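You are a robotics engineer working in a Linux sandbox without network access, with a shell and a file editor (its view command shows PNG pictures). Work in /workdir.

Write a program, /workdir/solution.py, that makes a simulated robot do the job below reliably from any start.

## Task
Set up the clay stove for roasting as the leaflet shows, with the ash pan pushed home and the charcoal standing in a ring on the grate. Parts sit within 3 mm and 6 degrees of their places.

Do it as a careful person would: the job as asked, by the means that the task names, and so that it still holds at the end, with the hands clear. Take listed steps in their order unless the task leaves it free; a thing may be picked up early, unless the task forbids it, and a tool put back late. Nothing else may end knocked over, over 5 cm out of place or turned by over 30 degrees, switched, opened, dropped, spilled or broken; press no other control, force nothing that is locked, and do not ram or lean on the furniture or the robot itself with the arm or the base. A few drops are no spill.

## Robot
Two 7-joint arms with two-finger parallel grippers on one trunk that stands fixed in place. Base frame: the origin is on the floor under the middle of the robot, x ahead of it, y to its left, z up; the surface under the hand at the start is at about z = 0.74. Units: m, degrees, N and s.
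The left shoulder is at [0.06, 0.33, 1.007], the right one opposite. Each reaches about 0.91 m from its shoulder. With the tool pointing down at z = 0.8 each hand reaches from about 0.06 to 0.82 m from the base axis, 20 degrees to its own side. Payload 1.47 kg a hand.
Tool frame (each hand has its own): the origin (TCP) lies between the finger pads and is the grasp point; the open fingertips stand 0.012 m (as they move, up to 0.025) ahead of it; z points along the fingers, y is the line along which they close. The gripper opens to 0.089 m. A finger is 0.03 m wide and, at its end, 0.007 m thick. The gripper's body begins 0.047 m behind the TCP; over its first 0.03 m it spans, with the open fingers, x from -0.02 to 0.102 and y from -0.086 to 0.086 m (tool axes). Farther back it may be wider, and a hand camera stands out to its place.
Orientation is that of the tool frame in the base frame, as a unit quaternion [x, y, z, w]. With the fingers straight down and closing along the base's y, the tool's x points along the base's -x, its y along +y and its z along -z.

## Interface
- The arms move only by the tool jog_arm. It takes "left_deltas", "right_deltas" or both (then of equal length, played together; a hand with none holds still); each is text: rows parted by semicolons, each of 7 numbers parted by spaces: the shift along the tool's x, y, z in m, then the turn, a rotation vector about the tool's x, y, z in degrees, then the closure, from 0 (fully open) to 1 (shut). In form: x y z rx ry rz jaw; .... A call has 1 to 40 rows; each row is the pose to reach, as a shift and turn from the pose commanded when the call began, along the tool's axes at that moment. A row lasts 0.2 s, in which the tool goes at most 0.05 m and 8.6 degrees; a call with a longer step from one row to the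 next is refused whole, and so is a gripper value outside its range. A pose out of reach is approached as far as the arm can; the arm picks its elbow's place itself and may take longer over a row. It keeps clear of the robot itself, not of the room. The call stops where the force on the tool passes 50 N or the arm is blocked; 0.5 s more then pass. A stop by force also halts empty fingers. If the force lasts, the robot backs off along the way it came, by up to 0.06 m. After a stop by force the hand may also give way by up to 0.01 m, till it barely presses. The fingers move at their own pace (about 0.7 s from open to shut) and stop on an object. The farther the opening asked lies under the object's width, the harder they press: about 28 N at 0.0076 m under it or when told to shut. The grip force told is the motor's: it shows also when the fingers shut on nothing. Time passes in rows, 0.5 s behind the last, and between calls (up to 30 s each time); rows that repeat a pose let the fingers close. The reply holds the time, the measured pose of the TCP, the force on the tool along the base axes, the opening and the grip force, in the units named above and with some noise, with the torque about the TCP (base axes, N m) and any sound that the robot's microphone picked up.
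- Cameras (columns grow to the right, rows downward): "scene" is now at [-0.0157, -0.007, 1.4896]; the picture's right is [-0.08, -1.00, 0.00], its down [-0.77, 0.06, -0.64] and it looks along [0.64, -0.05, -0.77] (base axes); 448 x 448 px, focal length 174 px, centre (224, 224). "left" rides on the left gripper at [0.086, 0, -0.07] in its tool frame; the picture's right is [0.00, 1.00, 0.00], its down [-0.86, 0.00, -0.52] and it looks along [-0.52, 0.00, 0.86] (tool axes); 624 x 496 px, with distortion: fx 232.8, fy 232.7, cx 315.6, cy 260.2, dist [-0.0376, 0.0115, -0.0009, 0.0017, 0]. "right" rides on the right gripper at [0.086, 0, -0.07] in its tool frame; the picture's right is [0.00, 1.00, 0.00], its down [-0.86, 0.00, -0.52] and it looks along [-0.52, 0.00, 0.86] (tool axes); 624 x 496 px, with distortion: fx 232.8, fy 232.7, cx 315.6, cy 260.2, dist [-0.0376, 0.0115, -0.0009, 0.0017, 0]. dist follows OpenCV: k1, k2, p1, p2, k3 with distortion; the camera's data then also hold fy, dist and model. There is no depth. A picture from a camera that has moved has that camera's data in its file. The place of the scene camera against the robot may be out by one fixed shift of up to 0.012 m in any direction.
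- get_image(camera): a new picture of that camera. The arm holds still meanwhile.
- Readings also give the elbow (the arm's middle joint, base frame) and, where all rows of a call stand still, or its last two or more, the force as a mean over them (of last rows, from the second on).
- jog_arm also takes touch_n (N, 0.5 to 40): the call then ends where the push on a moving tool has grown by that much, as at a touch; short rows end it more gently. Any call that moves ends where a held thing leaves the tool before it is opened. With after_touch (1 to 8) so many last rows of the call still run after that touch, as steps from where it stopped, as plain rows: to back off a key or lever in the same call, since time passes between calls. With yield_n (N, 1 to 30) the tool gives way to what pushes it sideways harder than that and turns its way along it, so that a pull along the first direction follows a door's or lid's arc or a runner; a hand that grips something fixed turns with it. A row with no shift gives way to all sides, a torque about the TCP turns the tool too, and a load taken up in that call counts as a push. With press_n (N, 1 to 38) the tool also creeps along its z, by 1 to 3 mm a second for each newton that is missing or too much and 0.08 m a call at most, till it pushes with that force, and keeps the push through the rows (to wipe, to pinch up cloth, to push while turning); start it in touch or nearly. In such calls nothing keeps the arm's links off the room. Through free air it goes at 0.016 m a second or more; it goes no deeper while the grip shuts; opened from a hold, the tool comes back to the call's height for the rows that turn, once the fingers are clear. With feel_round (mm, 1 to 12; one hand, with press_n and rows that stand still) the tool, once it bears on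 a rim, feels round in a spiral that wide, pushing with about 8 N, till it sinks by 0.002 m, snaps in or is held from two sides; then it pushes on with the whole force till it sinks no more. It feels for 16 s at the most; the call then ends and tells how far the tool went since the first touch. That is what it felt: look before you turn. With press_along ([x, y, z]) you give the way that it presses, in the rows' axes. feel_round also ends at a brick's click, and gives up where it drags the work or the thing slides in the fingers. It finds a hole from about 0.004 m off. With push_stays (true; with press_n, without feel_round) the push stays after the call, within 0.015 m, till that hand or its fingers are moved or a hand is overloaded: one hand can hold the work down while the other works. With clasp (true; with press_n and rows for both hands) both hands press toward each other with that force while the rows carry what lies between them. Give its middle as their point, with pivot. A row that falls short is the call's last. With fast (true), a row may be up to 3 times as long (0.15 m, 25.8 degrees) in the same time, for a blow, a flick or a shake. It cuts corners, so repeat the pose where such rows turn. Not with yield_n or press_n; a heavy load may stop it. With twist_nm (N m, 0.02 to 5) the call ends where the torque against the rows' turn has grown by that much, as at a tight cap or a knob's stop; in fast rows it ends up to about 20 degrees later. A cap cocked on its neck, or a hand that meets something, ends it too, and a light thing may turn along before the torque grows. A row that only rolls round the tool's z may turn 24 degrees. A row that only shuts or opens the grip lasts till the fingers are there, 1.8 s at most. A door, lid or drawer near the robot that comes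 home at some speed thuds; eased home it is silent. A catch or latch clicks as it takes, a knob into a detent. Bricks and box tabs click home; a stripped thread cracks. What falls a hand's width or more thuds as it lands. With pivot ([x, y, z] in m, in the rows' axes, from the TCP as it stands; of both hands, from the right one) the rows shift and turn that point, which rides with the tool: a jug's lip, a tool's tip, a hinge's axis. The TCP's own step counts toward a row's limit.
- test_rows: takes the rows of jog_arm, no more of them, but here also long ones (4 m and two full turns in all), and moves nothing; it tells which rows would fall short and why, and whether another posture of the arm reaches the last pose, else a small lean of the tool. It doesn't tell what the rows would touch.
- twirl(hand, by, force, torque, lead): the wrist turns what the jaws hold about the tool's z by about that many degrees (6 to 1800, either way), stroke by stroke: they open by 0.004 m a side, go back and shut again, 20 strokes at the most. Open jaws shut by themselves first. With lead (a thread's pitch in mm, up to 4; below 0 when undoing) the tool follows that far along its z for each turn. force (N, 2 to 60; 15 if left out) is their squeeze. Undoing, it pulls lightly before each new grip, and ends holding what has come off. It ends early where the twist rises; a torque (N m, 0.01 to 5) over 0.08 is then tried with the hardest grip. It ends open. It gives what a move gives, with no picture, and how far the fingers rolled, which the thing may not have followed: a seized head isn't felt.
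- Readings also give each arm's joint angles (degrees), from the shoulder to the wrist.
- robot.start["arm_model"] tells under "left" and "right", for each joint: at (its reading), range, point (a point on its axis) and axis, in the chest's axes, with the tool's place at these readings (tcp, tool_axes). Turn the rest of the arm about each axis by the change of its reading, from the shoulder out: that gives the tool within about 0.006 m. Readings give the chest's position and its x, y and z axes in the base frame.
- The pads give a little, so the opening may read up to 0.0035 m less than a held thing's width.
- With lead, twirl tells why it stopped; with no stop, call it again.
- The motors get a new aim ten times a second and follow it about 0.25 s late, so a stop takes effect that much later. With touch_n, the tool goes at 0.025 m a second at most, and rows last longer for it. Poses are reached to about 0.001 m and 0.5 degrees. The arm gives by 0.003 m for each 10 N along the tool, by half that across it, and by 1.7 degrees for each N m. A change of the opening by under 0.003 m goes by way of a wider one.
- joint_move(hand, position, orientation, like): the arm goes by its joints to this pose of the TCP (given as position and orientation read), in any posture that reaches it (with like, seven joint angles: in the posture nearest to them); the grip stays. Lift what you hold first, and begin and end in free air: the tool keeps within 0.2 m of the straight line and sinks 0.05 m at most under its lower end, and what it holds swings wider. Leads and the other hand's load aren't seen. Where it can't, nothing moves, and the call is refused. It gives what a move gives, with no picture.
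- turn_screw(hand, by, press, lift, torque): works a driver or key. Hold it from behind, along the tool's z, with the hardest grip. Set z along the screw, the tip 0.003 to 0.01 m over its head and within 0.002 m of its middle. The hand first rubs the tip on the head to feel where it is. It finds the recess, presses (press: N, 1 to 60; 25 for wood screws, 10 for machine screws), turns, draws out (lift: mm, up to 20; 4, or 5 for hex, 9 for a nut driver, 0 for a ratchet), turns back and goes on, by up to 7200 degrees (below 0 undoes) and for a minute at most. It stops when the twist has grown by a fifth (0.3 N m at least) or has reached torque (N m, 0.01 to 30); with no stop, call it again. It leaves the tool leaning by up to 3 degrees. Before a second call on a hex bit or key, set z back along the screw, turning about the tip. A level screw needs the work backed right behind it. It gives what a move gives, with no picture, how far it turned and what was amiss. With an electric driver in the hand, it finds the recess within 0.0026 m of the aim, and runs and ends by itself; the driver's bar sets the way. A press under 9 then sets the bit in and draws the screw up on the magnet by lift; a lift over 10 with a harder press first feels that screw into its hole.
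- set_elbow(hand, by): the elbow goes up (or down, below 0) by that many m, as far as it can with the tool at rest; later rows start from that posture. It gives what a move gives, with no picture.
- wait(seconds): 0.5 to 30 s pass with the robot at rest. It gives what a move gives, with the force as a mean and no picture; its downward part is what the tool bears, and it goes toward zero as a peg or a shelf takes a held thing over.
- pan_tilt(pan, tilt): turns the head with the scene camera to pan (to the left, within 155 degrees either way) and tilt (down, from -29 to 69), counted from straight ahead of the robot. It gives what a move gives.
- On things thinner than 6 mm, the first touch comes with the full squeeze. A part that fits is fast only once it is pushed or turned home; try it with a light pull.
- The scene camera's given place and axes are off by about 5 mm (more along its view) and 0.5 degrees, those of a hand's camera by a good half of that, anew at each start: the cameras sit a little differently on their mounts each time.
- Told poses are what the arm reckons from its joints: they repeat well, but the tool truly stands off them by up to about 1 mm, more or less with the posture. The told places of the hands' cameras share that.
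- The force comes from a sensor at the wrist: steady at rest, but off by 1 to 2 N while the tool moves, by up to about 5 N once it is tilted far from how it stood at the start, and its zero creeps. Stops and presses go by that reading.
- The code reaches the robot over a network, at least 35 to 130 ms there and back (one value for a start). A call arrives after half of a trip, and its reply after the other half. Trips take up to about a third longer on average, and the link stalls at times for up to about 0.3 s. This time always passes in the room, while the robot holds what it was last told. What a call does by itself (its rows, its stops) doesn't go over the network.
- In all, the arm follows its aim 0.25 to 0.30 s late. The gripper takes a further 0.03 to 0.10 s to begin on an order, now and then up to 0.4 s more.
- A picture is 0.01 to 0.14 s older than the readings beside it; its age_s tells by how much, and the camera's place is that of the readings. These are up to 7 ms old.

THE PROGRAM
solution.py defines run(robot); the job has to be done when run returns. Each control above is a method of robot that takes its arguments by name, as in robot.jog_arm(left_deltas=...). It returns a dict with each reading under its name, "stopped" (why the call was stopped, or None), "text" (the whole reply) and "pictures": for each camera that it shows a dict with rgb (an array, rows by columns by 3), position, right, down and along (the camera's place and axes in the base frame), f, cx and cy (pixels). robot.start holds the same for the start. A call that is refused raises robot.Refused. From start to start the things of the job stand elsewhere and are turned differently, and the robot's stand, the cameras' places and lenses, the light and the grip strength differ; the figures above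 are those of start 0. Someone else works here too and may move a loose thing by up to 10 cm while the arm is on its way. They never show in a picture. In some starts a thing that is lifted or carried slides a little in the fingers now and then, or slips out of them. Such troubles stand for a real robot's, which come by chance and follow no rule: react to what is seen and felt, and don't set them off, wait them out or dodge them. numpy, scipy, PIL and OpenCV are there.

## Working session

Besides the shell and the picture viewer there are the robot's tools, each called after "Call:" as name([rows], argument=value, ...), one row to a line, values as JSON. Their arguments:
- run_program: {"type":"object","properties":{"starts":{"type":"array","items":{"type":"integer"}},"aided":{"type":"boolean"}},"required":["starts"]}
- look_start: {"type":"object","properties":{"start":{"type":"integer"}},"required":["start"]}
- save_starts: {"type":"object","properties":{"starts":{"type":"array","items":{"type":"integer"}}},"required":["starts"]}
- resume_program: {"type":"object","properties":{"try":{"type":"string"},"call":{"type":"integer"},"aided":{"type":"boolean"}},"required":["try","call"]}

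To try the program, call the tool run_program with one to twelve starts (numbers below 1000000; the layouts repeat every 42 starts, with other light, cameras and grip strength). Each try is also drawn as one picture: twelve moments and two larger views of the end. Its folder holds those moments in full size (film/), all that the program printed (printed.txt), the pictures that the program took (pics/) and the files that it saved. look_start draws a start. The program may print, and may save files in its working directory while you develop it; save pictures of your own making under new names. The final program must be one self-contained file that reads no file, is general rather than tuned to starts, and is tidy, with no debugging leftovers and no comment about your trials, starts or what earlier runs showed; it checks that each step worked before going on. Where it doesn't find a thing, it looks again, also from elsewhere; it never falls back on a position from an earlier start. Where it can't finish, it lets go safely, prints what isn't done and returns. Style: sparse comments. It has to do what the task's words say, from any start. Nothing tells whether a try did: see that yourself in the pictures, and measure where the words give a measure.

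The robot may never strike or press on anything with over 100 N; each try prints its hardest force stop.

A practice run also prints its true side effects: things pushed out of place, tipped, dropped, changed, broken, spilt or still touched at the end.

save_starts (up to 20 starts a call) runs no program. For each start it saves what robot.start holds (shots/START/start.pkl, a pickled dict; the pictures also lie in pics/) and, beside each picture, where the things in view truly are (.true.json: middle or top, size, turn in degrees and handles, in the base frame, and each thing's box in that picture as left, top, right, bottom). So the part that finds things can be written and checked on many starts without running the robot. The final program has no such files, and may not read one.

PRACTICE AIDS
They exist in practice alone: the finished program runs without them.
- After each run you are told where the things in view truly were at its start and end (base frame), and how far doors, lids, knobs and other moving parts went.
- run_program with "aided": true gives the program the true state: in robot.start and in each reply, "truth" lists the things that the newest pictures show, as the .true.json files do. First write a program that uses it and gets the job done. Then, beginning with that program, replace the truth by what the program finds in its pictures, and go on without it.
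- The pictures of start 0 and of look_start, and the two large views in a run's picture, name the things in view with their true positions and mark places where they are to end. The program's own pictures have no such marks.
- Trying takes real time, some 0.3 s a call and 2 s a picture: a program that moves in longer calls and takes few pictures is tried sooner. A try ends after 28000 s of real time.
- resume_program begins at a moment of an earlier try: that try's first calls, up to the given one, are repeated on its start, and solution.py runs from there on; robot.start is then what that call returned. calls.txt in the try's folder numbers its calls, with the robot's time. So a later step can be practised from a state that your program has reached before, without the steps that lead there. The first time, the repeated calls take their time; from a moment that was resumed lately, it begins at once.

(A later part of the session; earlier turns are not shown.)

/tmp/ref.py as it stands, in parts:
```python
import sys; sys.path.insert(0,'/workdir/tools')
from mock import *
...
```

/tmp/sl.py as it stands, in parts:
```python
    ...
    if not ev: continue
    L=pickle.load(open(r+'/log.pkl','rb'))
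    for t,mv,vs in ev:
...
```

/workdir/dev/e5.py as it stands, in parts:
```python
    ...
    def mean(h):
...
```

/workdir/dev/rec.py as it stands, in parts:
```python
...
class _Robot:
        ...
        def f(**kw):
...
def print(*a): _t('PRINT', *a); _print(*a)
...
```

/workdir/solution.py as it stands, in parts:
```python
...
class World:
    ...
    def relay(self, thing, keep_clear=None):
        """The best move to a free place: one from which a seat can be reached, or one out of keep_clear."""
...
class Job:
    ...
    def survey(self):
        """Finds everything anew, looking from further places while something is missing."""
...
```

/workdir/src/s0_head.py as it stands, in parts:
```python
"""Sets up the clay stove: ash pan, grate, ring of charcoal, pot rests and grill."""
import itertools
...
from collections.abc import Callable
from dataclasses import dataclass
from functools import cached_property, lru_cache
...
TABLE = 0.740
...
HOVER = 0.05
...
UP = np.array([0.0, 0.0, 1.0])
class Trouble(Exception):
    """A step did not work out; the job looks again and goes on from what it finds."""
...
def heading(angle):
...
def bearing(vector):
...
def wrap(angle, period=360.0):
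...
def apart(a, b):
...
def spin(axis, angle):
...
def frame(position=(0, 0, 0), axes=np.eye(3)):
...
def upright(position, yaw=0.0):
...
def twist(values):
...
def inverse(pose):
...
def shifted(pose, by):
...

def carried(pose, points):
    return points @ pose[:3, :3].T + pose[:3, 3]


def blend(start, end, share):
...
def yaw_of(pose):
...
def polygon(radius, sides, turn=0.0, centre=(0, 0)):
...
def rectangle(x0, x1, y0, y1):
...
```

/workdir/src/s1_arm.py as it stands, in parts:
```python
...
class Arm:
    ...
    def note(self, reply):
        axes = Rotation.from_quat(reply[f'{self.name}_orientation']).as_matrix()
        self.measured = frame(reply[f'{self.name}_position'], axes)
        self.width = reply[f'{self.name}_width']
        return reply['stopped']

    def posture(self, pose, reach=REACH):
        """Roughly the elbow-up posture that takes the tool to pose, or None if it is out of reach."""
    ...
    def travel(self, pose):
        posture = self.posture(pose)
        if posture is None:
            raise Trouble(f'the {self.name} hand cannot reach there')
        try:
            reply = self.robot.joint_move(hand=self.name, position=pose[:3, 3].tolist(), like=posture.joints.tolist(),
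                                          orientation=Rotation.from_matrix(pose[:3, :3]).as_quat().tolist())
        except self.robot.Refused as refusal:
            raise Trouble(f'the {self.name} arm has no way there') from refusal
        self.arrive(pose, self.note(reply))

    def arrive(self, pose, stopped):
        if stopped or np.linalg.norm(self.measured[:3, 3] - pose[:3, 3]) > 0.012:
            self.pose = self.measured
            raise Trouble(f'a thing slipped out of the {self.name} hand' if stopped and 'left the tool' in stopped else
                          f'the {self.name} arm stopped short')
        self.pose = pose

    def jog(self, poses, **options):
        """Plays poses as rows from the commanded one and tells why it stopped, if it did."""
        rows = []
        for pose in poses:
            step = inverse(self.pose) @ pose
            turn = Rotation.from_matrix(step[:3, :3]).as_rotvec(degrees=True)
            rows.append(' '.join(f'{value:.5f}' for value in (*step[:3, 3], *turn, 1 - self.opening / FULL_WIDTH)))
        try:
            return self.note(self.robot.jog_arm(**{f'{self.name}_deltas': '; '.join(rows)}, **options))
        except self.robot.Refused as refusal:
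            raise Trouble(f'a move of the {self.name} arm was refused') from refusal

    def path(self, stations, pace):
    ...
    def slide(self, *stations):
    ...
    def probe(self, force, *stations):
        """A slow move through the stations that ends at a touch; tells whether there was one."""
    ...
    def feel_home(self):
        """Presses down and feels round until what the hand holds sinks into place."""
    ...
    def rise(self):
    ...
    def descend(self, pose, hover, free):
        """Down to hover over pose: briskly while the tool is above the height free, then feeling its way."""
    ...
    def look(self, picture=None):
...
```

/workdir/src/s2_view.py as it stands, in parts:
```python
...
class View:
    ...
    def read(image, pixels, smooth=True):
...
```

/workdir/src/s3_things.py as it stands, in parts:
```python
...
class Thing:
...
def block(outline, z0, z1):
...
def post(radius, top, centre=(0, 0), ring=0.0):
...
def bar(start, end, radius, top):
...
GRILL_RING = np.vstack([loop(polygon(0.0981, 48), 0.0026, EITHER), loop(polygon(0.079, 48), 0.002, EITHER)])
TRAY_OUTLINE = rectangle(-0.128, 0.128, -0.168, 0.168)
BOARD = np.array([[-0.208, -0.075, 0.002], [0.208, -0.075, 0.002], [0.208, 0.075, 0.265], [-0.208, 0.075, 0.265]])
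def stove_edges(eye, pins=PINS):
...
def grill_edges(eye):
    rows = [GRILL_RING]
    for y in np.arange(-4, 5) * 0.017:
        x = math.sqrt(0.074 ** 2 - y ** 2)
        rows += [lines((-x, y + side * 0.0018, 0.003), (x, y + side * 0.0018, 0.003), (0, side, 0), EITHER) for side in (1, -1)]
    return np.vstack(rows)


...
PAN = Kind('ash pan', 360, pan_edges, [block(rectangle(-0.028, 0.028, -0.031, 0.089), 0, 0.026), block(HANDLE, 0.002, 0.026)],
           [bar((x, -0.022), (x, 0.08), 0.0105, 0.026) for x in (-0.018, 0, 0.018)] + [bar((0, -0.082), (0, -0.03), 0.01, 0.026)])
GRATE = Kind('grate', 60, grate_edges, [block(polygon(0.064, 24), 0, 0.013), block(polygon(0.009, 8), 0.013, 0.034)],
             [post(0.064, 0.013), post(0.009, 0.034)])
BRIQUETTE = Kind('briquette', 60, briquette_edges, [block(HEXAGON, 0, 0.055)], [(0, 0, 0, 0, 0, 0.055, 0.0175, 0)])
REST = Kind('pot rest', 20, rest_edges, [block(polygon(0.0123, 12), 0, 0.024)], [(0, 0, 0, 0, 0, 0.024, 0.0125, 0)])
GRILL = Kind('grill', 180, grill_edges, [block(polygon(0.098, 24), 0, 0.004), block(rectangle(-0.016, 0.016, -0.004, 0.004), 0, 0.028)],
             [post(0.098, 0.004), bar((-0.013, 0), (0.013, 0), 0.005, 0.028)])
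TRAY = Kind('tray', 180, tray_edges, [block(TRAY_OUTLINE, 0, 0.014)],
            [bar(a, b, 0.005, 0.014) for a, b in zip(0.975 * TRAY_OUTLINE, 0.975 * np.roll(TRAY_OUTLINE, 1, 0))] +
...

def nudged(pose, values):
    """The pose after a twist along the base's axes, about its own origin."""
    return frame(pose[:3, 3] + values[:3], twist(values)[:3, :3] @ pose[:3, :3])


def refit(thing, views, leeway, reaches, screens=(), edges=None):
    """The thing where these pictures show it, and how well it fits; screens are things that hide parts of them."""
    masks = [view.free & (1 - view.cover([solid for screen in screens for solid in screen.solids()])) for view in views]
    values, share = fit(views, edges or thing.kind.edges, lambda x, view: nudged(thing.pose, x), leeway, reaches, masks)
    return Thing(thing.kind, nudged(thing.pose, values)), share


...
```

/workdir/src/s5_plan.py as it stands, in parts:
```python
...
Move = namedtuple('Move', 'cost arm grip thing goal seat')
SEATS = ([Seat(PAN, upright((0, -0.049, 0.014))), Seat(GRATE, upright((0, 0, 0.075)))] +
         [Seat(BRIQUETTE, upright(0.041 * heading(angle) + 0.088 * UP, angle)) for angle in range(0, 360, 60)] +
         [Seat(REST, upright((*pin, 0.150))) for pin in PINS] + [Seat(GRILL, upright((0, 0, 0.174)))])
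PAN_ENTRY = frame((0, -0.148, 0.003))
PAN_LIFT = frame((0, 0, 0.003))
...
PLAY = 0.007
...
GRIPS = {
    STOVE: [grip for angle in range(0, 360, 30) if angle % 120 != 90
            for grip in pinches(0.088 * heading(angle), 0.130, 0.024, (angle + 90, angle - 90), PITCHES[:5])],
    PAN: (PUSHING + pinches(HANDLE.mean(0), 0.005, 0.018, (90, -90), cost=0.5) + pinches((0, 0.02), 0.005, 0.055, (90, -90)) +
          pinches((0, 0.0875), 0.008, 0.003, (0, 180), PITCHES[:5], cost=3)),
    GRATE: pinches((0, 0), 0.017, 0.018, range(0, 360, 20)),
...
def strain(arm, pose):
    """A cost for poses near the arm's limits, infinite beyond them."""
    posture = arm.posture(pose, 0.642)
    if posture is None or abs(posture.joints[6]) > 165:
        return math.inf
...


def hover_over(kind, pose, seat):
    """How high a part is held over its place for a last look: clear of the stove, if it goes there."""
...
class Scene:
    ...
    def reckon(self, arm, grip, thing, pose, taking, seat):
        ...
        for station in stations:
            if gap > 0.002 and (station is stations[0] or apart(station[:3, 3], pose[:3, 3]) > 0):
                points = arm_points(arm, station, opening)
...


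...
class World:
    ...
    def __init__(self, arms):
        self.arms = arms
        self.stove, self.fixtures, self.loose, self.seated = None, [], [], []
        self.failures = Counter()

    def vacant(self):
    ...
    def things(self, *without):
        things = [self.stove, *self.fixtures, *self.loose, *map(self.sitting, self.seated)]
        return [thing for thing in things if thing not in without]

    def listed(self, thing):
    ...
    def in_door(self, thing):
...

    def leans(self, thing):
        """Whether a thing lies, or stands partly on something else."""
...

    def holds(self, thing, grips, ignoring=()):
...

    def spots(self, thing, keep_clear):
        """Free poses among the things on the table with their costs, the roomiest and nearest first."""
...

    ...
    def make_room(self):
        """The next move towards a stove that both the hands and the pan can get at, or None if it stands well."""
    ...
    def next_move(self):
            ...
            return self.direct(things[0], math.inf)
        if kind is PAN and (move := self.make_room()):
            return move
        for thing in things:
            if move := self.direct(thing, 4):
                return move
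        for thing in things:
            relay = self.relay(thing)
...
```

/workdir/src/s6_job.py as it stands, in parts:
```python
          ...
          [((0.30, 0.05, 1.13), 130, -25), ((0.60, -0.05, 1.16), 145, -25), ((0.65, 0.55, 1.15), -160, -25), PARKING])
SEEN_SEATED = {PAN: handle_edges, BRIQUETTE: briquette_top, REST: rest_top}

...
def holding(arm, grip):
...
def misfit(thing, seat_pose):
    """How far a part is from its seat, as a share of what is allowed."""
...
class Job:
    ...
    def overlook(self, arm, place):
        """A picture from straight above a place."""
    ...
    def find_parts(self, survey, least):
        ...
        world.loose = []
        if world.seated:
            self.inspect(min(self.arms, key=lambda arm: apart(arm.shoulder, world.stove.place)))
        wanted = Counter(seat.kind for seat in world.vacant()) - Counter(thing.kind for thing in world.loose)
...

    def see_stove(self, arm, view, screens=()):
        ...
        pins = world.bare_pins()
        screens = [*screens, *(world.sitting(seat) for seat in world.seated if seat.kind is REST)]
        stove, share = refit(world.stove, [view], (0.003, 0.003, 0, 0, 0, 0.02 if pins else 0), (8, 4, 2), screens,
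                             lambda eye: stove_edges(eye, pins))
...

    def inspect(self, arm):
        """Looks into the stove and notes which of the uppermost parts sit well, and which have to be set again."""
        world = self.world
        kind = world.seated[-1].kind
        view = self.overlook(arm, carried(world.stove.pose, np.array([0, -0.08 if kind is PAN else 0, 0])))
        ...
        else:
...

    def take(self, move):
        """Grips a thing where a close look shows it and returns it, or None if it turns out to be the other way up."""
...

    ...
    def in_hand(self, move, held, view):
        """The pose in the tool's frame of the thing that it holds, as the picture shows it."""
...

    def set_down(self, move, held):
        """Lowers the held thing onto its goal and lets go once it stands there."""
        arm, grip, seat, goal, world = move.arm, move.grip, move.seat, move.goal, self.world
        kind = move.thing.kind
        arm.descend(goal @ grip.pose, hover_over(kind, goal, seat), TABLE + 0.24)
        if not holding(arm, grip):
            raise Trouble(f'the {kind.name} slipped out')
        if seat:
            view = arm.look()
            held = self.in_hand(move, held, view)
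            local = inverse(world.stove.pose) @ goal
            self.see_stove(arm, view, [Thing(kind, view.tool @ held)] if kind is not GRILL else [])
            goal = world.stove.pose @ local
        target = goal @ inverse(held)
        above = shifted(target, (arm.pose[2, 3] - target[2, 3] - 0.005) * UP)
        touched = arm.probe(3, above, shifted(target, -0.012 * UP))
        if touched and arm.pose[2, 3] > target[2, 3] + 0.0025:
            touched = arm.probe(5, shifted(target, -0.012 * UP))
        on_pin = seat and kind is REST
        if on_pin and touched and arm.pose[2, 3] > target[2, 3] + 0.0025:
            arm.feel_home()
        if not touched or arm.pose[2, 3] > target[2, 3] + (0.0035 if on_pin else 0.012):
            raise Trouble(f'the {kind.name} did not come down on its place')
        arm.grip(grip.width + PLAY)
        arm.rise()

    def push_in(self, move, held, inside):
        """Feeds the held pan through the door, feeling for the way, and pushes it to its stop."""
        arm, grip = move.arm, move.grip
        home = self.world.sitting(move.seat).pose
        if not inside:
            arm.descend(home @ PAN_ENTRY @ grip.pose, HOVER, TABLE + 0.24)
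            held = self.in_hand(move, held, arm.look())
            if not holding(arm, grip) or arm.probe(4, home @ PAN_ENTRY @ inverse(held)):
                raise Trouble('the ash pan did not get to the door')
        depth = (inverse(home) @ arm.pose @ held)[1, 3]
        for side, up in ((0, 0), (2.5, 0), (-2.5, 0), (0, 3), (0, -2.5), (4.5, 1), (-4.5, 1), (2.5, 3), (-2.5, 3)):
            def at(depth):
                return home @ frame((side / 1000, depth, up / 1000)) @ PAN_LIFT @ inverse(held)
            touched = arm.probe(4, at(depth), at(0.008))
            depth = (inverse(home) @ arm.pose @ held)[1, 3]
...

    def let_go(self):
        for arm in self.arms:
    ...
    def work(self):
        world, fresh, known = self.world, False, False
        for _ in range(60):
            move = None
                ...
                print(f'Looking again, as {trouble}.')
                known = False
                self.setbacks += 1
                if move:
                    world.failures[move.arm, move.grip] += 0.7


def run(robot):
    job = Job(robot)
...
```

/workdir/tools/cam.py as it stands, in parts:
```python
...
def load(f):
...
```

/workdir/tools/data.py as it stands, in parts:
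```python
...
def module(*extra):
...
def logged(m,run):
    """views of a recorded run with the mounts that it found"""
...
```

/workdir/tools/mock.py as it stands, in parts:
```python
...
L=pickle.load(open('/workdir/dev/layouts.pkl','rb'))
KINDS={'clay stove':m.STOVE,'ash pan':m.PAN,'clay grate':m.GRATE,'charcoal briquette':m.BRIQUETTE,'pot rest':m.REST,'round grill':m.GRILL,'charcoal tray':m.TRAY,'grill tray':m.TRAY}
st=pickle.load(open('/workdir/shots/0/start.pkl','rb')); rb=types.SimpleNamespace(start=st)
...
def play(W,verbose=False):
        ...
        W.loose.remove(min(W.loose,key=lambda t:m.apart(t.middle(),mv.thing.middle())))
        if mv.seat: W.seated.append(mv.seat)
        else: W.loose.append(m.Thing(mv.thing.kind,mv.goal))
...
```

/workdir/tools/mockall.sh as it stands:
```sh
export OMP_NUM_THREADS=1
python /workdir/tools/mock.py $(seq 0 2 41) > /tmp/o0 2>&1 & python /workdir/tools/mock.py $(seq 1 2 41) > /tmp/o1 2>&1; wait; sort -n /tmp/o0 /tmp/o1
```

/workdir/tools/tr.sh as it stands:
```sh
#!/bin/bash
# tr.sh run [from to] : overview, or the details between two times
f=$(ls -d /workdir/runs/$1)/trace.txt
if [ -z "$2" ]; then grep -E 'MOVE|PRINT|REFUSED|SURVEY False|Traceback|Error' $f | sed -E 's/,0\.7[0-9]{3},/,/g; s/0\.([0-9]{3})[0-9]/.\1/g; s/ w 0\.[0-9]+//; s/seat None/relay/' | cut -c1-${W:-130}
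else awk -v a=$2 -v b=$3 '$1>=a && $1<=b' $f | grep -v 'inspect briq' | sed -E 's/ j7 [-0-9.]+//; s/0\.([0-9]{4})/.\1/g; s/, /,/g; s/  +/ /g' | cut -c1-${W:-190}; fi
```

```bash
cd /workdir; cat > /tmp/st.py <<'EOF'
import glob,re,numpy as np,sys
rows=[]
for r in sorted(sum((glob.glob(f'/workdir/runs/{p}*_start*/trace.txt') for p in sys.argv[1:]),[])):
    if '015_start18' in r: continue
    ls=open(r).read().split('\n'); kind=None
    for i,l in enumerate(ls):
        if ' MOVE' in l: kind=l.split()[2]; seat=re.search(r'seat (\w+)',l).group(1); goal=np.array(eval(re.search(r'-> (\([^)]*\))',l).group(1)))
        if kind=='briquette' and seat!='None' and 'TOUCH' in l and ' grip ' in ls[i+1]:
            a,b=(np.array(eval(re.search(r'\[[^]]*\]',x).group(0))) for x in (l,ls[i+1]))
            fits=[]
            for x in ls[i:i+16]:
                if ' MOVE' in x: break
                if 'inspect briq' in x: fits.append((np.array(eval(re.search(r'\([^)]*\)',x).group(0))),np.array(eval(re.search(r'd (\[[^]]*\])',x).group(1)))))
            if not fits: continue
            p,d=min(fits,key=lambda f:np.linalg.norm(f[0][:2]-goal[:2]))
            rows.append([*(1000*(a-b)[:2]),*d[:2],*(1000*(p[:2]-b[:2]))])
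R=np.array(rows); print(len(R)); print('touch-grip',R[:,:2].mean(0).round(2),R[:,:2].std(0).round(2)); print('err radial,tang',R[:,2:4].mean(0).round(2),R[:,2:4].std(0).round(2),np.sort(np.hypot(*R[:,2:4].T))[-12:].round(1))
EOF
python /tmp/st.py 012 013 015; grep -h 'inspect pot' runs/01[235]*/trace.txt | awk -F'[][]' '{split($2,a,", "); printf "%.1f\n", sqrt(a[1]^2+a[2]^2)}' | sort -n | tail -12 | xargs;  grep -h 'inspect grate\|inspect ash' runs/01[235]*/trace.txt | awk '{print $4,$(NF-5),$(NF-3),$(NF-2),$NF}' | xargs -n 20
```

```text
1.3 1.3 1.3 1.3 1.4 1.5 1.5 1.5 1.6 1.7 1.7 1.8
ash 0.91 [-0.7, -1.5, -0.0 grate 0.98 [2.5, 0.3, -0.3 grate 1.00 [-2.0, 0.9, -0.4 grate 0.99 [-0.4, 0.6, 0.1
ash 1.00 [0.6, -0.5, -0.0 grate 1.00 [-0.5, 0.6, -0.6 ash 0.92 [1.2, -0.6, -0.0 grate 1.00 [1.4, 0.2, -0.5
ash 0.50 [-0.9, 0.2, 0.0 grate 1.00 [0.6, -0.3, 0.2 ash 0.75 [1.5, -0.2, 0.0 ash 0.83 [1.2, -0.2, 0.0
grate 1.00 [-0.1, -1.0, 0.6 ash 0.83 [-0.1, -0.8, 0.0 grate 1.00 [-0.8, 0.4, 0.3 grate 1.00 [-0.5, 0.2, 0.4
ash 0.75 [-1.0, 0.7, -0.0 grate 1.00 [0.1, 0.8, 0.0 ash 0.80 [-0.0, -0.3, 0.0 grate 1.00 [0.5, 0.3, 0.4
ash 0.62 [-1.4, 0.2, 0.0 grate 1.00 [0.5, -0.2, -0.1 ash 0.79 [-1.8, -0.4, -0.0 grate 1.00 [-0.7, -0.2, -0.3
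ash 0.58 [-0.4, 0.3, 0.0 grate 1.00 [-0.2, -0.3, -0.2 ash 0.83 [-0.4, -0.3, -0.0 grate 1.00 [-0.9, 0.6, 0.4
ash 0.83 [-0.0, 0.1, -0.0 grate 0.99 [-0.4, 0.6, -0.6 ash 0.80 [0.4, 0.1, 0.0 grate 1.00 [0.3, 0.7, 0.5
ash 0.76 [-0.0, 0.1, 0.0 grate 0.99 [0.3, -0.2, 0.0 ash 0.79 [-0.5, 0.1, -0.0 grate 1.00 [0.4, -0.2, -0.7Traceback (most recent call last):
  File "/tmp/st.py", line 7, in <module>
    if ' MOVE' in l: kind=l.split()[2]; seat=re.search(r'seat (\w+)',l).group(1); goal=np.array(eval(re.search(r'-> (\([^)]*\))',l).group(1)))
                                             ^^^^^^^^^^^^^^^^^^^^^^^^^^^^^^^^
AttributeError: 'NoneType' object has no attribute 'group'
```

```bash
cd /workdir; sed -i "s/if ' MOVE' in l: kind/if ' MOVE ' in l: kind/" /tmp/st.py; python /tmp/st.py 012 013 015; grep -E 'MOVE grate|inspect grate' runs/012*/trace.txt | cut -c1-150
```

```text
96
touch-grip [ 0.08 -0.04] [0.36 0.25]
err radial,tang [-0.11  0.02] [0.48 0.57] [1.  1.1 1.2 1.2 1.2 1.2 1.3 1.4 1.5 1.6 1.6 2.1]
 171.2 MOVE grate  left (0.6943,0.2601,0.7450,27.5) -> (0.6246,-0.0842,0.8150,29.9) seat 1 pitch 15 w 0.018 cost 1.0 0.2s
 215.1    fit inspect grate (0.6264,-0.0845,0.8150,-90.4) 0.98 d [2.5, 0.3, 0.0] -0.3
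 215.1 MOVE grate  right (0.6264,-0.0845,0.8150,-90.4) -> (0.6261,-0.0821,0.8150,-90.1) seat 1 pitch 0 w 0.018 cost 0.7 0.2s
 250.3    fit inspect grate (0.6256,-0.0817,0.8150,-90.4) 1.00 d [-2.0, 0.9, 0.0] -0.4
 250.3 MOVE grate  right (0.6256,-0.0817,0.8150,-90.4) -> (0.6248,-0.0837,0.8150,150.0) seat 1 pitch 0 w 0.018 cost 0.7 0.2s
 283.2    fit inspect grate (0.6257,-0.0831,0.8150,-90.0) 0.99 d [-0.4, 0.6, 0.0] 0.1
```

```bash
cd /workdir; cp -r src /tmp/src_015; python - <<'EOF'
import re
def sub(f,a,b):
    s=open(f).read(); assert s.count(a)==1,(f,a,s.count(a)); open(f,'w').write(s.replace(a,b))
f='src/s1_arm.py'
sub(f,"""        self.width = reply[f'{self.name}_width']
""","""        self.width, self.joints = reply[f'{self.name}_width'], np.array(reply[f'{self.name}_joint angles'])
""")
sub(f,"""            raise Trouble(f'the {self.name} hand cannot reach there')
        try:
            reply = self.robot.joint_move(hand=self.name, position=pose[:3, 3].tolist(), like=posture.joints.tolist(),
                                          orientation=Rotation.from_matrix(pose[:3, :3]).as_quat().tolist())
        except self.robot.Refused as refusal:
            raise Trouble(f'the {self.name} arm has no way there') from refusal
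        self.arrive(pose, self.note(reply))
""","""            raise Trouble(f'the {self.name} hand cannot reach there')
        if not self.by_joints(pose, posture):
            self.slide(*self.detour(pose, posture))
            self.by_joints(pose, posture)

    def by_joints(self, pose, posture):
        try:
            reply = self.robot.joint_move(hand=self.name, position=pose[:3, 3].tolist(), like=posture.joints.tolist(),
                                          orientation=Rotation.from_matrix(pose[:3, :3]).as_quat().tolist())
        except self.robot.Refused:
            return False
        self.arrive(pose, self.note(reply))
        return True

    def detour(self, pose, posture):
        \"\"\"Stations to pose at an easy reach, turning the way round that the wrist's roll allows.\"\"\"
        needed = -self.side * (posture.joints - self.joints)[[0, 6]].sum()
        turn = math.radians(needed + wrap(bearing(pose[:3, 1]) - bearing(self.pose[:3, 1]) - needed))
        unturned, stations = frame(pose[:3, 3], spin(UP, -turn) @ pose[:3, :3]), []
        for share in np.arange(1, 6) / 6:
            station = nudged(blend(self.pose, unturned, share), np.r_[0, 0, 0, share * turn * UP])
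            flange = station[:3, 3] - self.WRIST * station[:3, 2] - self.shoulder
            out = math.hypot(*flange[:2])
            stations.append(shifted(station, (np.clip(out, 0.42, 0.6) - out) * heading(bearing(flange))))
        return stations + [pose]
""")
f='src/s3_things.py'
s=open(f).read()
i=s.index('def nudged'); j=s.index('def refit'); nud=s[i:j]; s=s[:i]+s[j:]; open(f,'w').write(s)
sub('src/s0_head.py','def carried(pose',nud+'def carried(pose')
sub(f,"""TRAY_OUTLINE = rectangle""","""GRILL_BARS = np.arange(-4, 5) * 0.017
GRILL_TAB = block(rectangle(-0.016, 0.016, -0.004, 0.004), 0, 0.028)
TRAY_OUTLINE = rectangle""")
sub(f,"for y in np.arange(-4, 5) * 0.017:","for y in GRILL_BARS:")
sub(f,"""[block(polygon(0.098, 24), 0, 0.004), block(rectangle(-0.016, 0.016, -0.004, 0.004), 0, 0.028)],
             [post(0.098, 0.004), bar((-0.013, 0), (0.013, 0), 0.005, 0.028)])
""","""[block(polygon(0.098, 24), 0, 0.004), GRILL_TAB],
             [post(0.098, 0.004), bar((-0.013, 0), (0.013, 0), 0.005, 0.028)])
GRILL_METAL = replace(GRILL, solids=[GRILL_TAB] + [block(rectangle(-0.07, 0.07, y - 0.002, y + 0.002), 0, 0.004) for y in GRILL_BARS] +
                      [block(np.vstack([polygon(radius, 24)[[k - 1, k]] for radius in (0.079, 0.098)]), 0, 0.004) for k in range(24)])
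""")
sub('src/s0_head.py','import dataclass','import dataclass, replace')

f='src/s5_plan.py'
sub(f,"""    if posture is None or abs(posture.joints[6]) > 165:""","""    if posture is None or posture.stretch < 0.23 or abs(posture.joints[6]) > 165:""")
sub(f,"""            if gap > 0.002 and (station is stations[0] or apart(station[:3, 3], pose[:3, 3]) > 0):""","""            if gap > 0.002 and apart(station[:3, 3], pose[:3, 3]) > 0:""")
sub(f,"""    def leans(self, thing):""","""    def seat_under(self, thing):
        \"\"\"The vacant seat that a part has only just missed, if there is one.\"\"\"
        return next((seat for seat in self.vacant() if seat.kind is thing.kind and not thing.lying and
                     np.linalg.norm(self.sitting(seat).place - thing.place) < 0.012), None)

    def leans(self, thing):""")
sub(f,"""    def spots(self, thing, keep_clear):""","""    def adjust(self, thing, seat):
        \"\"\"The move that shifts a part onto the seat it has missed, with the fingers halfway between both places.\"\"\"
        pose = self.sitting(seat).pose
        goal = upright(pose[:3, 3], thing.yaw - wrap(thing.yaw - yaw_of(pose), thing.kind.period))
        shift = (inverse(thing.pose) @ goal)[:3, 3] / 2
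        for cost, arm, grip in self.holds(Thing(thing.kind, goal), GRIPS[thing.kind], [thing]):
            closing = grip.pose[:3, 1]
            return Move(cost, arm, replace(grip, pose=shifted(grip.pose, shift - (shift @ closing) * closing)), thing, goal, seat)
        return None

    def spots(self, thing, keep_clear):""")
sub(f,"""        if kind is PAN and (move := self.make_room()):
            return move
""","""        if kind is PAN and (move := self.make_room()):
            return move
        for thing in things:
            if (seat := self.seat_under(thing)) and (move := self.adjust(thing, seat)):
                return move
""")

f='src/s6_job.py'
sub(f,"""SEEN_SEATED =""","""DOOR_TRIES = ((0, 0), (0, 4), (0, 8), (2.5, 0), (-2.5, 0), (0, -2.5), (0, 12), (0, 16), (4.5, 1), (-4.5, 1), (2.5, 4), (-2.5, 4))
SEEN_SEATED =""")
sub(f,"""        if world.seated:
            self.inspect(min""","""        if any(self.attempts[seat] for seat in SEATS):
            self.inspect(min""")
sub(f,"""        screens = [*screens, *(world.sitting(seat) for seat in world.seated if seat.kind is REST)]
""","""        screens = [*screens, *(world.sitting(seat) for seat in world.seated if seat.kind in (REST, GRILL))]
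        screens = [Thing(GRILL_METAL, screen.pose) if screen.kind is GRILL else screen for screen in screens]
""")
s=open(f).read()
i=s.index("        kind = world.seated[-1].kind"); j=s.index("    def take(")
s=s[:i]+"""        tried = [seat for seat in SEATS if self.attempts[seat]]
        kind = tried[-1].kind
        view = self.overlook(arm, carried(world.stove.pose, np.array([0, -0.08 if kind is PAN else 0, 0])))
        self.see_stove(arm, view)
        seats = [seat for seat in tried if seat.kind in ((BRIQUETTE, REST) if kind is REST else (kind,))]
        world.loose = [thing for thing in world.loose if world.seat_under(thing) not in seats]
        for seat in seats:
            sitting = world.sitting(seat)
            leeway = (0.004, 0.004, 0, 0, 0, 0 if seat.kind in (PAN, REST) else 0.15)
            thing, share = refit(sitting, [view], leeway, (6, 3, 2), edges=SEEN_SEATED.get(seat.kind))
            present = share > (0.3 if seat in world.seated else 0.65)
            world.seated.discard(seat)
            if present and misfit(thing, sitting.pose) < (0.7 if self.attempts[seat] < 3 else 1):
                world.seated.add(seat)
            elif present:
                world.loose.append(thing)

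"""+s[j:]
i=s.index("    def set_down("); j=s.index("    def let_go(")
s=s[:i]+'''    def set_down(self, move, held):
        """Carries the held thing over its goal, takes a last look and lowers it."""
        arm, seat, goal, world = move.arm, move.seat, move.goal, self.world
        kind = move.thing.kind
        arm.descend(goal @ move.grip.pose, hover_over(kind, goal, seat), TABLE + 0.24)
        if not holding(arm, move.grip):
            raise Trouble(f'the {kind.name} slipped out')
        if seat:
            view = arm.look()
            held = self.in_hand(move, held, view)
            local = inverse(world.stove.pose) @ goal
            self.see_stove(arm, view, [Thing(kind, view.tool @ held)])
            goal = world.stove.pose @ local
        self.lower(move, goal @ inverse(held))

    def lower(self, move, target):
        """Feels the way down to the tool's target and lets go once the held thing stands there."""
        arm, kind = move.arm, move.thing.kind
        above = shifted(target, max(0.003, arm.pose[2, 3] - target[2, 3] - 0.005) * UP)
        touched = arm.probe(3, above, shifted(target, -0.012 * UP))
        if touched and arm.pose[2, 3] > target[2, 3] + 0.0025:
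            touched = arm.probe(5, shifted(target, -0.012 * UP))
        on_pin = move.seat and kind is REST
        if on_pin and touched and arm.pose[2, 3] > target[2, 3] + 0.0025:
            arm.feel_home()
        if not touched or arm.pose[2, 3] > target[2, 3] + (0.0035 if on_pin else 0.012):
            raise Trouble(f'the {kind.name} did not come down on its place')
        arm.grip(move.grip.width + PLAY)
        arm.rise()

    def push_in(self, move, held, inside):
        """Feeds the held pan's nose through the door, levels the pan on the sill and pushes it to its stop."""
        arm, grip = move.arm, move.grip
        home = self.world.sitting(move.seat).pose
        if not inside:
            arm.descend(home @ PAN_ENTRY @ grip.pose, HOVER, TABLE + 0.24)
            held = self.in_hand(move, held, arm.look())
            entry = home @ PAN_ENTRY @ inverse(held)
            if not holding(arm, grip) or (arm.probe(4, entry) and arm.pose[2, 3] > entry[2, 3] + 0.016):
                raise Trouble('the ash pan did not get to the door')

        def depth():
            return (inverse(home) @ arm.pose @ held)[1, 3]

        for goal, enough in ((-0.1, -0.104), (0.008, -0.004)):
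            for side, up in DOOR_TRIES:
                stations = [home @ frame((side / 1000, y, up / 1000)) @ PAN_LIFT @ inverse(held) for y in (depth(), max(depth(), goal))]
                arm.probe(4, *stations)
                if depth() > enough:
                    break
                arm.slide(shifted(arm.pose, -0.008 * home[:3, 1]))
            else:
                arm.slide(shifted(arm.pose, (PAN_ENTRY[1, 3] - depth()) * home[:3, 1]))
                raise Trouble('the ash pan did not go in')
            arm.slide(home @ frame((side / 1000, depth() - 0.003, 0)) @ inverse(held))
            arm.slide(shifted(arm.pose, PAN_LIFT[:3, 3] if goal < 0 else 0))
        arm.probe(3, shifted(arm.pose, 0.007 * home[:3, 1]))
        arm.grip(grip.width + PLAY)
        arm.slide(arm.pose @ frame((0, 0, -0.03)))

    def carry(self, move):
        arm, world, kind = move.arm, self.world, move.thing.kind
        inside = world.in_door(move.thing) or (move.seat is not None and move.seat is world.seat_under(move.thing))
        if move.seat and kind in (PAN, GRATE, GRILL) and self.stove_seen_by is not arm and (kind is PAN or not inside):
            local = inverse(world.stove.pose) @ move.goal
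            self.see_stove(arm, self.overlook(arm, world.stove.place))
            move = move._replace(goal=world.stove.pose @ local)
        thing = self.take(move)
        if thing is None:
            return
        held = inverse(arm.pose) @ thing.pose
        self.attempts[move.seat] += 1
        try:
            if not inside:
                arm.rise()
            if not holding(arm, move.grip):
                raise Trouble(f'the {kind.name} slipped out')
            if kind is PAN and move.seat:
                self.push_in(move, held, inside)
            elif inside:
                arm.slide(shifted(arm.pose, 0.003 * UP))
                self.lower(move, thing.pose @ inverse(move.thing.pose) @ move.goal @ inverse(held))
            else:
                self.set_down(move, held)
        except Trouble:
            if arm.opening == 0 and holding(arm, move.grip) and not inside:
                arm.rise()
                self.set_down(move._replace(goal=thing.pose, seat=None), held)
            raise
        world.loose.remove(world.listed(move.thing))
        if move.seat:
            world.seated.add(move.seat)
            self.inspect(arm)
        else:
            world.loose.append(Thing(kind, move.goal))

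'''+s[j:]
open(f,'w').write(s)
sub(f,"for _ in range(60):","for _ in range(45):")
sub(f,"""                known = False
                self.setbacks += 1
                if move:
                    world.failures[move.arm, move.grip] += 0.7
""","""                known = False
                self.setbacks += 1
                if move:
                    world.failures[move.arm, move.grip] += 0.7 * self.setbacks
                if self.setbacks > 5:
                    return
""")
sub('src/s5_plan.py',"self.seated = None, [], [], []","self.seated = None, [], [], set()")
sub('src/s5_plan.py',"*map(self.sitting, self.seated)]","*(self.sitting(seat) for seat in SEATS if seat in self.seated)]")
sub('tools/mock.py',"W.seated.append","W.seated.add")
EOF
sed -i 's/W.seated=\[m.SEATS\[k\] for k in e\[.seated.\]\]/W.seated={m.SEATS[k] for k in e["seated"]}/' /tmp/ref.py; cp /tmp/ref.py tools/ref.py; cp /tmp/sl.py tools/slips.py; cp /tmp/st.py tools/stats.py
cat > /tmp/t1.py <<'EOF'
import sys,glob; sys.path.insert(0,'/workdir/tools')
from data import *
m=module()
import collections
vac=collections.defaultdict(list)
for r in sorted(glob.glob('/workdir/runs/01[35]_start*')):
    if r.endswith(('start18','start37')): continue
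    L,V=logged(m,r+'/log.pkl'); F=L['fits']; stove=None
    for i,f in enumerate(F):
        v=V[f['views'][0]]
        if f['kind']=='stove' and v.tag in('inspect','carry'):
            stove=m.Thing(m.STOVE,f['after']); sa=v
            done=[g for g in F if g['views']==f['views'] and g['who']=='inspect']
            kinds={g['kind'] for g in done}
            ks=[m.GRATE] if 'ash pan' in kinds else [m.BRIQUETTE] if 'grate' in kinds else [m.GRILL,m.REST] if 'pot rest' in kinds else [m.BRIQUETTE,m.REST] if kinds else []
            for seat in m.SEATS:
                t=m.Thing(seat.kind,stove.pose@seat.pose)
                if seat.kind in ks and not any(g['kind']==seat.kind.name and m.apart(g['after'][:3,3],t.place)<.01 for g in done):
                    vac[seat.kind.name].append(m.refit(t,[v],(0.004,0.004,0,0,0,0 if seat.kind in(m.PAN,m.REST) else .15),(6,3,2),edges=m.SEEN_SEATED.get(seat.kind))[1])
            for g in done: vac['seated '+g['kind']].append(-g['share'])
        if f['kind']=='grill' and f['who'] in('in_hand','inspect'):
            pose=v.tool@m.twist(f['values'])@f['before'] if f['who']=='in_hand' else f['before']
            sc=[m.Thing(m.GRILL_METAL,pose)]+[m.Thing(m.REST,stove.pose@s.pose) for s in m.SEATS[8:11]]
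            s,share=m.refit(stove,[v],(.003,.003,0,0,0,0),(8,4,2),sc,lambda e:m.stove_edges(e,[]))
            old=F[i+1] if f['who']=='in_hand' else None
            tr=[t['centre'] for t in v.truth if t['name'] in('clay stove','round grill')]
            print(r[14:],f['who'],((s.place-stove.place)[:2]*1000).round(1),round(share,2),*((((old['after'][:3,3]-stove.place)[:2]*1000).round(1),round(old['share'],2)) if old else ('grill-stove',((f['after'][:3,3]-s.place)[:2]*1000).round(1),'true',(np.subtract(*tr[::-1])[:2]*1000).round() if len(tr)==2 else '')))
for k,x in vac.items(): print(k,len(x),np.sort(x)[-6:].round(2))
EOF
python /tmp/t1.py
```

```text
013_start1 in_hand [0.7 1.2] 1.0 [0.6 1.2] 0.58
013_start1 in_hand [-0.9 -0.2] 1.0 [-0.9 -0.2] 0.73
013_start1 inspect [-0.7  0.1] 0.98 grill-stove [-0.3 -1.1] true [0. 0.]
013_start2 in_hand [ 1.1 -0.1] 1.0 [ 0.9 -0.2] 0.53
013_start2 inspect [0.3 0.1] 1.0 grill-stove [ 1.3 -0.4] true [2. 0.]
013_start3 in_hand [ 0.4 -1. ] 1.0 [ 0.3 -1. ] 0.53
013_start3 inspect [-0.1 -0.6] 0.96 grill-stove [ 0.9 -0.5] true [1. 0.]
013_start9 in_hand [ 1.2 -0.1] 0.99 [ 1.2 -0.1] 0.53
013_start9 inspect [0.4 0.1] 0.96 grill-stove [0.9 0.2] true [1. 1.]
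015_start13 in_hand [-0.4  0.9] 1.0 [-0.5  0.8] 0.53
015_start13 inspect [-0.7  1.2] 1.0 grill-stove [ 0.7 -0.6] true [ 1. -1.]
015_start15 in_hand [-1.4 -1.3] 0.57 [-2.  -0.8] 0.46
015_start15 inspect [ 0.1 -0.3] 0.98 grill-stove [-2.1 -0.3] true [-3. -1.]
015_start24 in_hand [-0.4  1.5] 0.76 [-0.5  1.6] 0.55
015_start24 inspect [-0.9  1.4] 1.0 grill-stove [1.  0.1] true [1. 1.]
015_start26 in_hand [-0.   0.1] 0.97 [-0.6  0. ] 0.52
015_start26 inspect [-1.   0.1] 1.0 grill-stove [-0.3  0.2] true [0. 0.]
015_start32 in_hand [0.4 0.3] 1.0 [0.5 0.3] 0.52
015_start32 inspect [0.5 0.1] 1.0 grill-stove [0.2 0.5] true [0. 0.]
015_start34 in_hand [0.3 0.5] 0.85 [-0.4  0.8] 0.5
015_start34 inspect [-1.1  0.7] 1.0 grill-stove [ 1.1 -0.5] true [0. 0.]
015_start4 in_hand [0.4 0.4] 1.0 [0.4 0.5] 0.55
015_start4 inspect [0.2 0.5] 1.0 grill-stove [0.6 0.3] true [1. 0.]
015_start40 in_hand [0.3 0. ] 0.96 [0.1 0. ] 0.57
015_start40 inspect [0.  0.5] 0.93 grill-stove [1.1 0. ] true [1. 0.]
015_start41 in_hand [-0.2  0.3] 1.0 [-0.2  0.3] 0.61
015_start41 inspect [-0.5 -0.1] 1.0 grill-stove [-0.1  0.1] true [1. 1.]
grate 15 [0.14 0.14 0.14 0.15 0.16 0.16]
seated ash pan 15 [-0.76 -0.75 -0.75 -0.62 -0.58 -0.5 ]
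briquette 314 [1. 1. 1. 1. 1. 1.]
seated grate 15 [-1.   -1.   -1.   -1.   -0.99 -0.99]
pot rest 324 [0.18 0.19 0.21 0.21 0.25 0.38]
seated briquette 586 [-0.9  -0.89 -0.89 -0.88 -0.88 -0.84]
grill 40 [0.2  0.2  0.21 0.21 0.22 0.24]
seated pot rest 81 [-1.   -1.   -1.   -0.94 -0.94 -0.8 ]
```

```bash
cd /workdir; python - <<'EOF'
def sub(f,a,b):
    s=open(f).read(); assert s.count(a)==1,(f,a,s.count(a)); open(f,'w').write(s.replace(a,b))
f='src/s6_job.py'
sub(f,"def inspect(self, arm):","def inspect(self, arm, newest=None):")
sub(f,"""            world.seated.discard(seat)
            if present and misfit(thing, sitting.pose) < (0.7 if self.attempts[seat] < 3 else 1):""","""            allowed = 0.92 if seat in world.seated and seat is not newest else min(0.92, 0.5 + 0.12 * self.attempts[seat])
            world.seated.discard(seat)
            if present and misfit(thing, sitting.pose) < allowed:""")
sub(f,"""            self.inspect(arm)
        else:""","""            self.inspect(arm, move.seat)
        else:""")
EOF
sed -i "s/r.endswith(('start18','start37'))/r.endswith(('start18','start37','start5'))/" /tmp/t1.py; python /tmp/t1.py | tail -8 | grep briq; python tools/show.py a.png 015_start15 1.5 1 66
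```

```text
briquette 286 [0.39 0.39 0.39 0.4  0.4  0.41]
seated briquette 542 [-0.91 -0.9  -0.89 -0.89 -0.88 -0.88]
```

View /workdir/v/a.png

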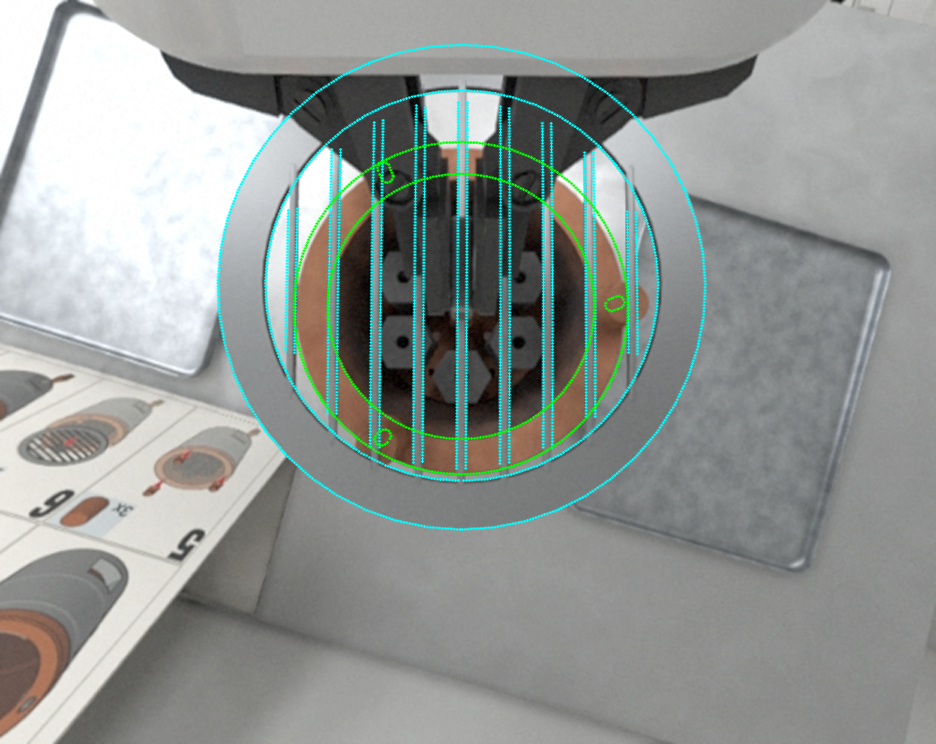

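```bash
cd /workdir; cat > dev/exp_wedge.py <<'EOF'


def run(robot):
    job = Job(robot)
    job.survey()
    world = job.world
    thing = [t for t in world.loose if world.leans(t)][0]
    move = world.relay(thing)
    thing = job.take(move)
    arm = move.arm
    start = arm.pose
    print('pose', np.round(start, 4).tolist())
    for z in (0.002, 0.004, 0.006, 0.009, 0.012, 0.016, 0):
        arm.slide(shifted(start, z * UP))
        robot.wait(seconds=1)
    robot.get_image(camera=arm.name)
EOF
cat src/s*.py dev/exp_wedge.py dev/rec.py > solution.py; python -c "import solution"
```

```text
(no output)
```

Call:
run_program(starts=[79], aided=true)

```text
start 79: the program ran to its end; ended at 75 s after 41 calls; force stops 0; side effects: st rest0 is still touched; picture: runs/016_start79/film.png
truly, at the start (base frame, m): clay stove middle [0.703, -0.029, 0.821], turned -86.0 degrees; ash pan middle [0.76, 0.171, 0.758], turned -95.0 degrees; clay grate middle [0.791, 0.297, 0.762], turned -95.0 degrees; charcoal briquette middle [0.675, 0.447, 0.767], turned -58.0 degrees; charcoal briquette middle [0.458, 0.045, 0.767], turned 45.0 degrees; charcoal briquette middle [0.564, 0.315, 0.772], turned -139.0 degrees; charcoal briquette middle [0.635, 0.341, 0.772], turned 23.0 degrees; charcoal briquette middle [0.428, 0.364, 0.767], turned 154.0 degrees; charcoal briquette middle [0.428, -0.059, 0.767], turned 91.0 degrees; pot rest middle [0.496, -0.414, 0.758], turned -134.0 degrees; pot rest middle [0.567, -0.364, 0.757], turned -36.0 degrees; pot rest middle [0.482, -0.171, 0.752], turned -1.0 degrees; round grill middle [0.709, -0.379, 0.759], turned -89.0 degrees; charcoal tray middle [0.699, 0.26, 0.747], turned -95.0 degrees
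truly, at the end (base frame, m): clay stove middle [0.703, -0.029, 0.821], turned -86.0 degrees; ash pan middle [0.76, 0.171, 0.758], turned -95.0 degrees; clay grate middle [0.791, 0.297, 0.762], turned -95.0 degrees; charcoal briquette middle [0.675, 0.447, 0.767], turned -58.0 degrees; charcoal briquette middle [0.458, 0.045, 0.767], turned 45.0 degrees; charcoal briquette middle [0.564, 0.315, 0.772], turned -139.0 degrees; charcoal briquette middle [0.635, 0.341, 0.772], turned 23.0 degrees; charcoal briquette middle [0.428, 0.364, 0.767], turned 154.0 degrees; charcoal briquette middle [0.428, -0.059, 0.767], turned 91.0 degrees; pot rest middle [0.497, -0.415, 0.758], turned -134.0 degrees; pot rest middle [0.569, -0.365, 0.757], turned -36.0 degrees; pot rest middle [0.482, -0.171, 0.752], turned -1.0 degrees; round grill middle [0.71, -0.38, 0.759], turned -89.0 degrees; grill tray middle [0.665, -0.38, 0.747], turned -89.0 degrees; stove leaflet middle [0.945, -0.35, 0.873], turned -90.0 degrees; red napkin middle [0.533, -0.858, 0.757], its own corners [[0.464, -0.779, 0.741], [0.462, -0.932, 0.741], [0.6, -0.907, 0.741], [0.581, -0.769, 0.743]], 28% lying open
pose [[0.1567, -0.9877, 0.0, 0.4961], [-0.9877, -0.1567, 0.0, -0.4105], [0.0, 0.0, -1.0, 0.773], [0.0, 0.0, 0.0, 1.0]]
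```

```bash
cd /workdir; tools/tr.sh 016_start79 40 100 | cut -c1-170; tail -22 runs/016_start79/calls.txt | xargs
```

```text
 42.4 #20 grip r [.6571,-.0166,1.0253] w .0394 F [0.0,0.1,0.2] M [0.0,0.0,0.0] 
 45.0 #21 by_joints r [.4968,-.4156,1.0251] w .0394 F [-0.3,0.2,-0.1] M [-0.03,-0.05,0.0] 
 46.8 #22 slide r [0.496,-.4164,.9746] w .0394 F [0.1,0.1,-0.1] M [-0.02,0.01,0.01] 
 53.6 #23 probe r [0.496,-.4165,.8229] w .0394 F [0.0,0.0,-0.1] M [0.0,0.0,0.01] 
 53.6 view 11 r take
 53.6 fit take pot rest (.4961,-.4105,.7400,-1.0) 0.53 d [-0.1,5.9,0.0] 0.0
 56.4 #25 probe r [.4958,-0.41,.7729] w .0394 F [-0.1,-0.1,-0.3] M [0.01,-0.03,0.01] 
 57.6 #26 grip r [.4952,-0.41,0.773] w .0245 F [-2.6,0.1,0.8] M [0.02,0.03,0.0] 
 57.6 PRINT pose [[.1567,-.9877,0.0,.4961],[-.9877,-.1567,0.0,-.4105],[0.0,0.0,-1.0,0.773],[0.0,0.0,0.0,1.0]]
 58.5 #27 slide r [.4952,-.4101,.7733] w .0245 F [-1.5,-0.3,-3.5] M [0.03,0.03,0.02] 
 60.1 #28 run r [.4959,-0.41,.7739] w .0245 F [-1.4,0.0,-3.7] M [-0.01,0.06,0.02] 
 60.9 #29 slide r [.4959,-0.41,.7755] w .0245 F [-0.1,0.1,-4.0] M [0.01,0.08,0.05] 
 62.5 #30 run r [.4959,-0.41,.7754] w .0245 F [0.5,0.3,-4.0] M [0.03,0.05,0.05] 
 63.3 #31 slide r [0.496,-.4099,.7773] w .0245 F [0.5,0.3,-3.9] M [0.05,0.09,0.06] 
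 64.9 #32 run r [.4959,-0.41,.7773] w .0245 F [0.3,0.4,-3.8] M [0.04,0.07,0.07] 
 65.7 #33 slide r [0.496,-.4099,.7803] w .0245 F [0.7,0.5,-4.5] M [0.03,0.07,0.06] 
 67.3 #34 run r [.4956,-.4104,0.781] w .0245 F [0.2,0.8,-4.2] M [0.01,0.09,0.13] 
 68.1 #35 slide r [.4959,-.4104,0.784] w .0245 F [0.3,0.5,-4.2] M [0.03,0.09,0.1] 
 69.7 #36 run r [.4958,-.4104,.7838] w .0245 F [0.3,0.5,-4.1] M [0.02,0.07,0.09] 
 70.5 #37 slide r [.4958,-.4106,.7873] w .0245 F [-1.5,0.1,-4.0] M [0.03,0.12,0.11] 
 72.1 #38 run r [.4963,-.4105,.7875] w .0245 F [-1.2,0.0,-4.2] M [0.02,0.14,0.09] 
 72.9 #39 slide r [.4963,-.4102,.7737] w .0245 F [-0.7,0.2,-0.8] M [0.04,-0.12,0.1] 
 74.5 #40 run r [.4963,-.4102,.7737] w .0245 F [1.7,0.1,0.5] M [0.0,-0.16,0.1] 
20 42.4 s jog_arm 21 45.0 s joint_move 22 46.8 s jog_arm 23 53.6 s jog_arm 24 53.6 s get_image 25 56.4 s jog_arm 26 57.6 s jog_arm 27 58.5 s jog_arm 28 60.1 s wait 29 60.9 s jog_arm 30 62.5 s wait 31 63.3 s jog_arm 32 64.9 s wait 33 65.7 s jog_arm 34 67.3 s wait 35 68.1 s jog_arm 36 69.7 s wait 37 70.5 s jog_arm 38 72.1 s wait 39 72.9 s jog_arm 40 74.5 s wait 41 74.8 s get_image
```

```bash
cd /workdir; cat > dev/exp_head.py <<'EOF'


def resumed(robot, name, opening):
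    import pickle
    robot.start = {**pickle.load(open('/workdir/shots/0/start.pkl', 'rb')), **robot.start} if 'arm_model' not in robot.start else robot.start
    job = Job(robot)
    arm = job.arms[name == 'right']
    arm.opening = opening
    return job, arm
EOF
cat > dev/exp_wedge2.py <<'EOF'


def run(robot):
    job, arm = resumed(robot, 'right', 0)
    start = shifted(arm.pose, 0.008 * UP)
    pivot = np.array([0.4955, -0.41, 0.758])
    for a in (0, 5, 10, 15, 20, 25, 30, 40):
        pose = frame(pivot) @ twist([0, 0, 0, 0, math.radians(a), 0]) @ frame(-pivot) @ start
        arm.slide(pose)
    arm.slide(shifted(pose, 0.012 * UP))
    robot.wait(seconds=1)
    arm.look()
EOF
cat src/s*.py dev/exp_head.py dev/exp_wedge2.py dev/rec.py > solution.py; python -c "import solution"
```

```text
(no output)
```

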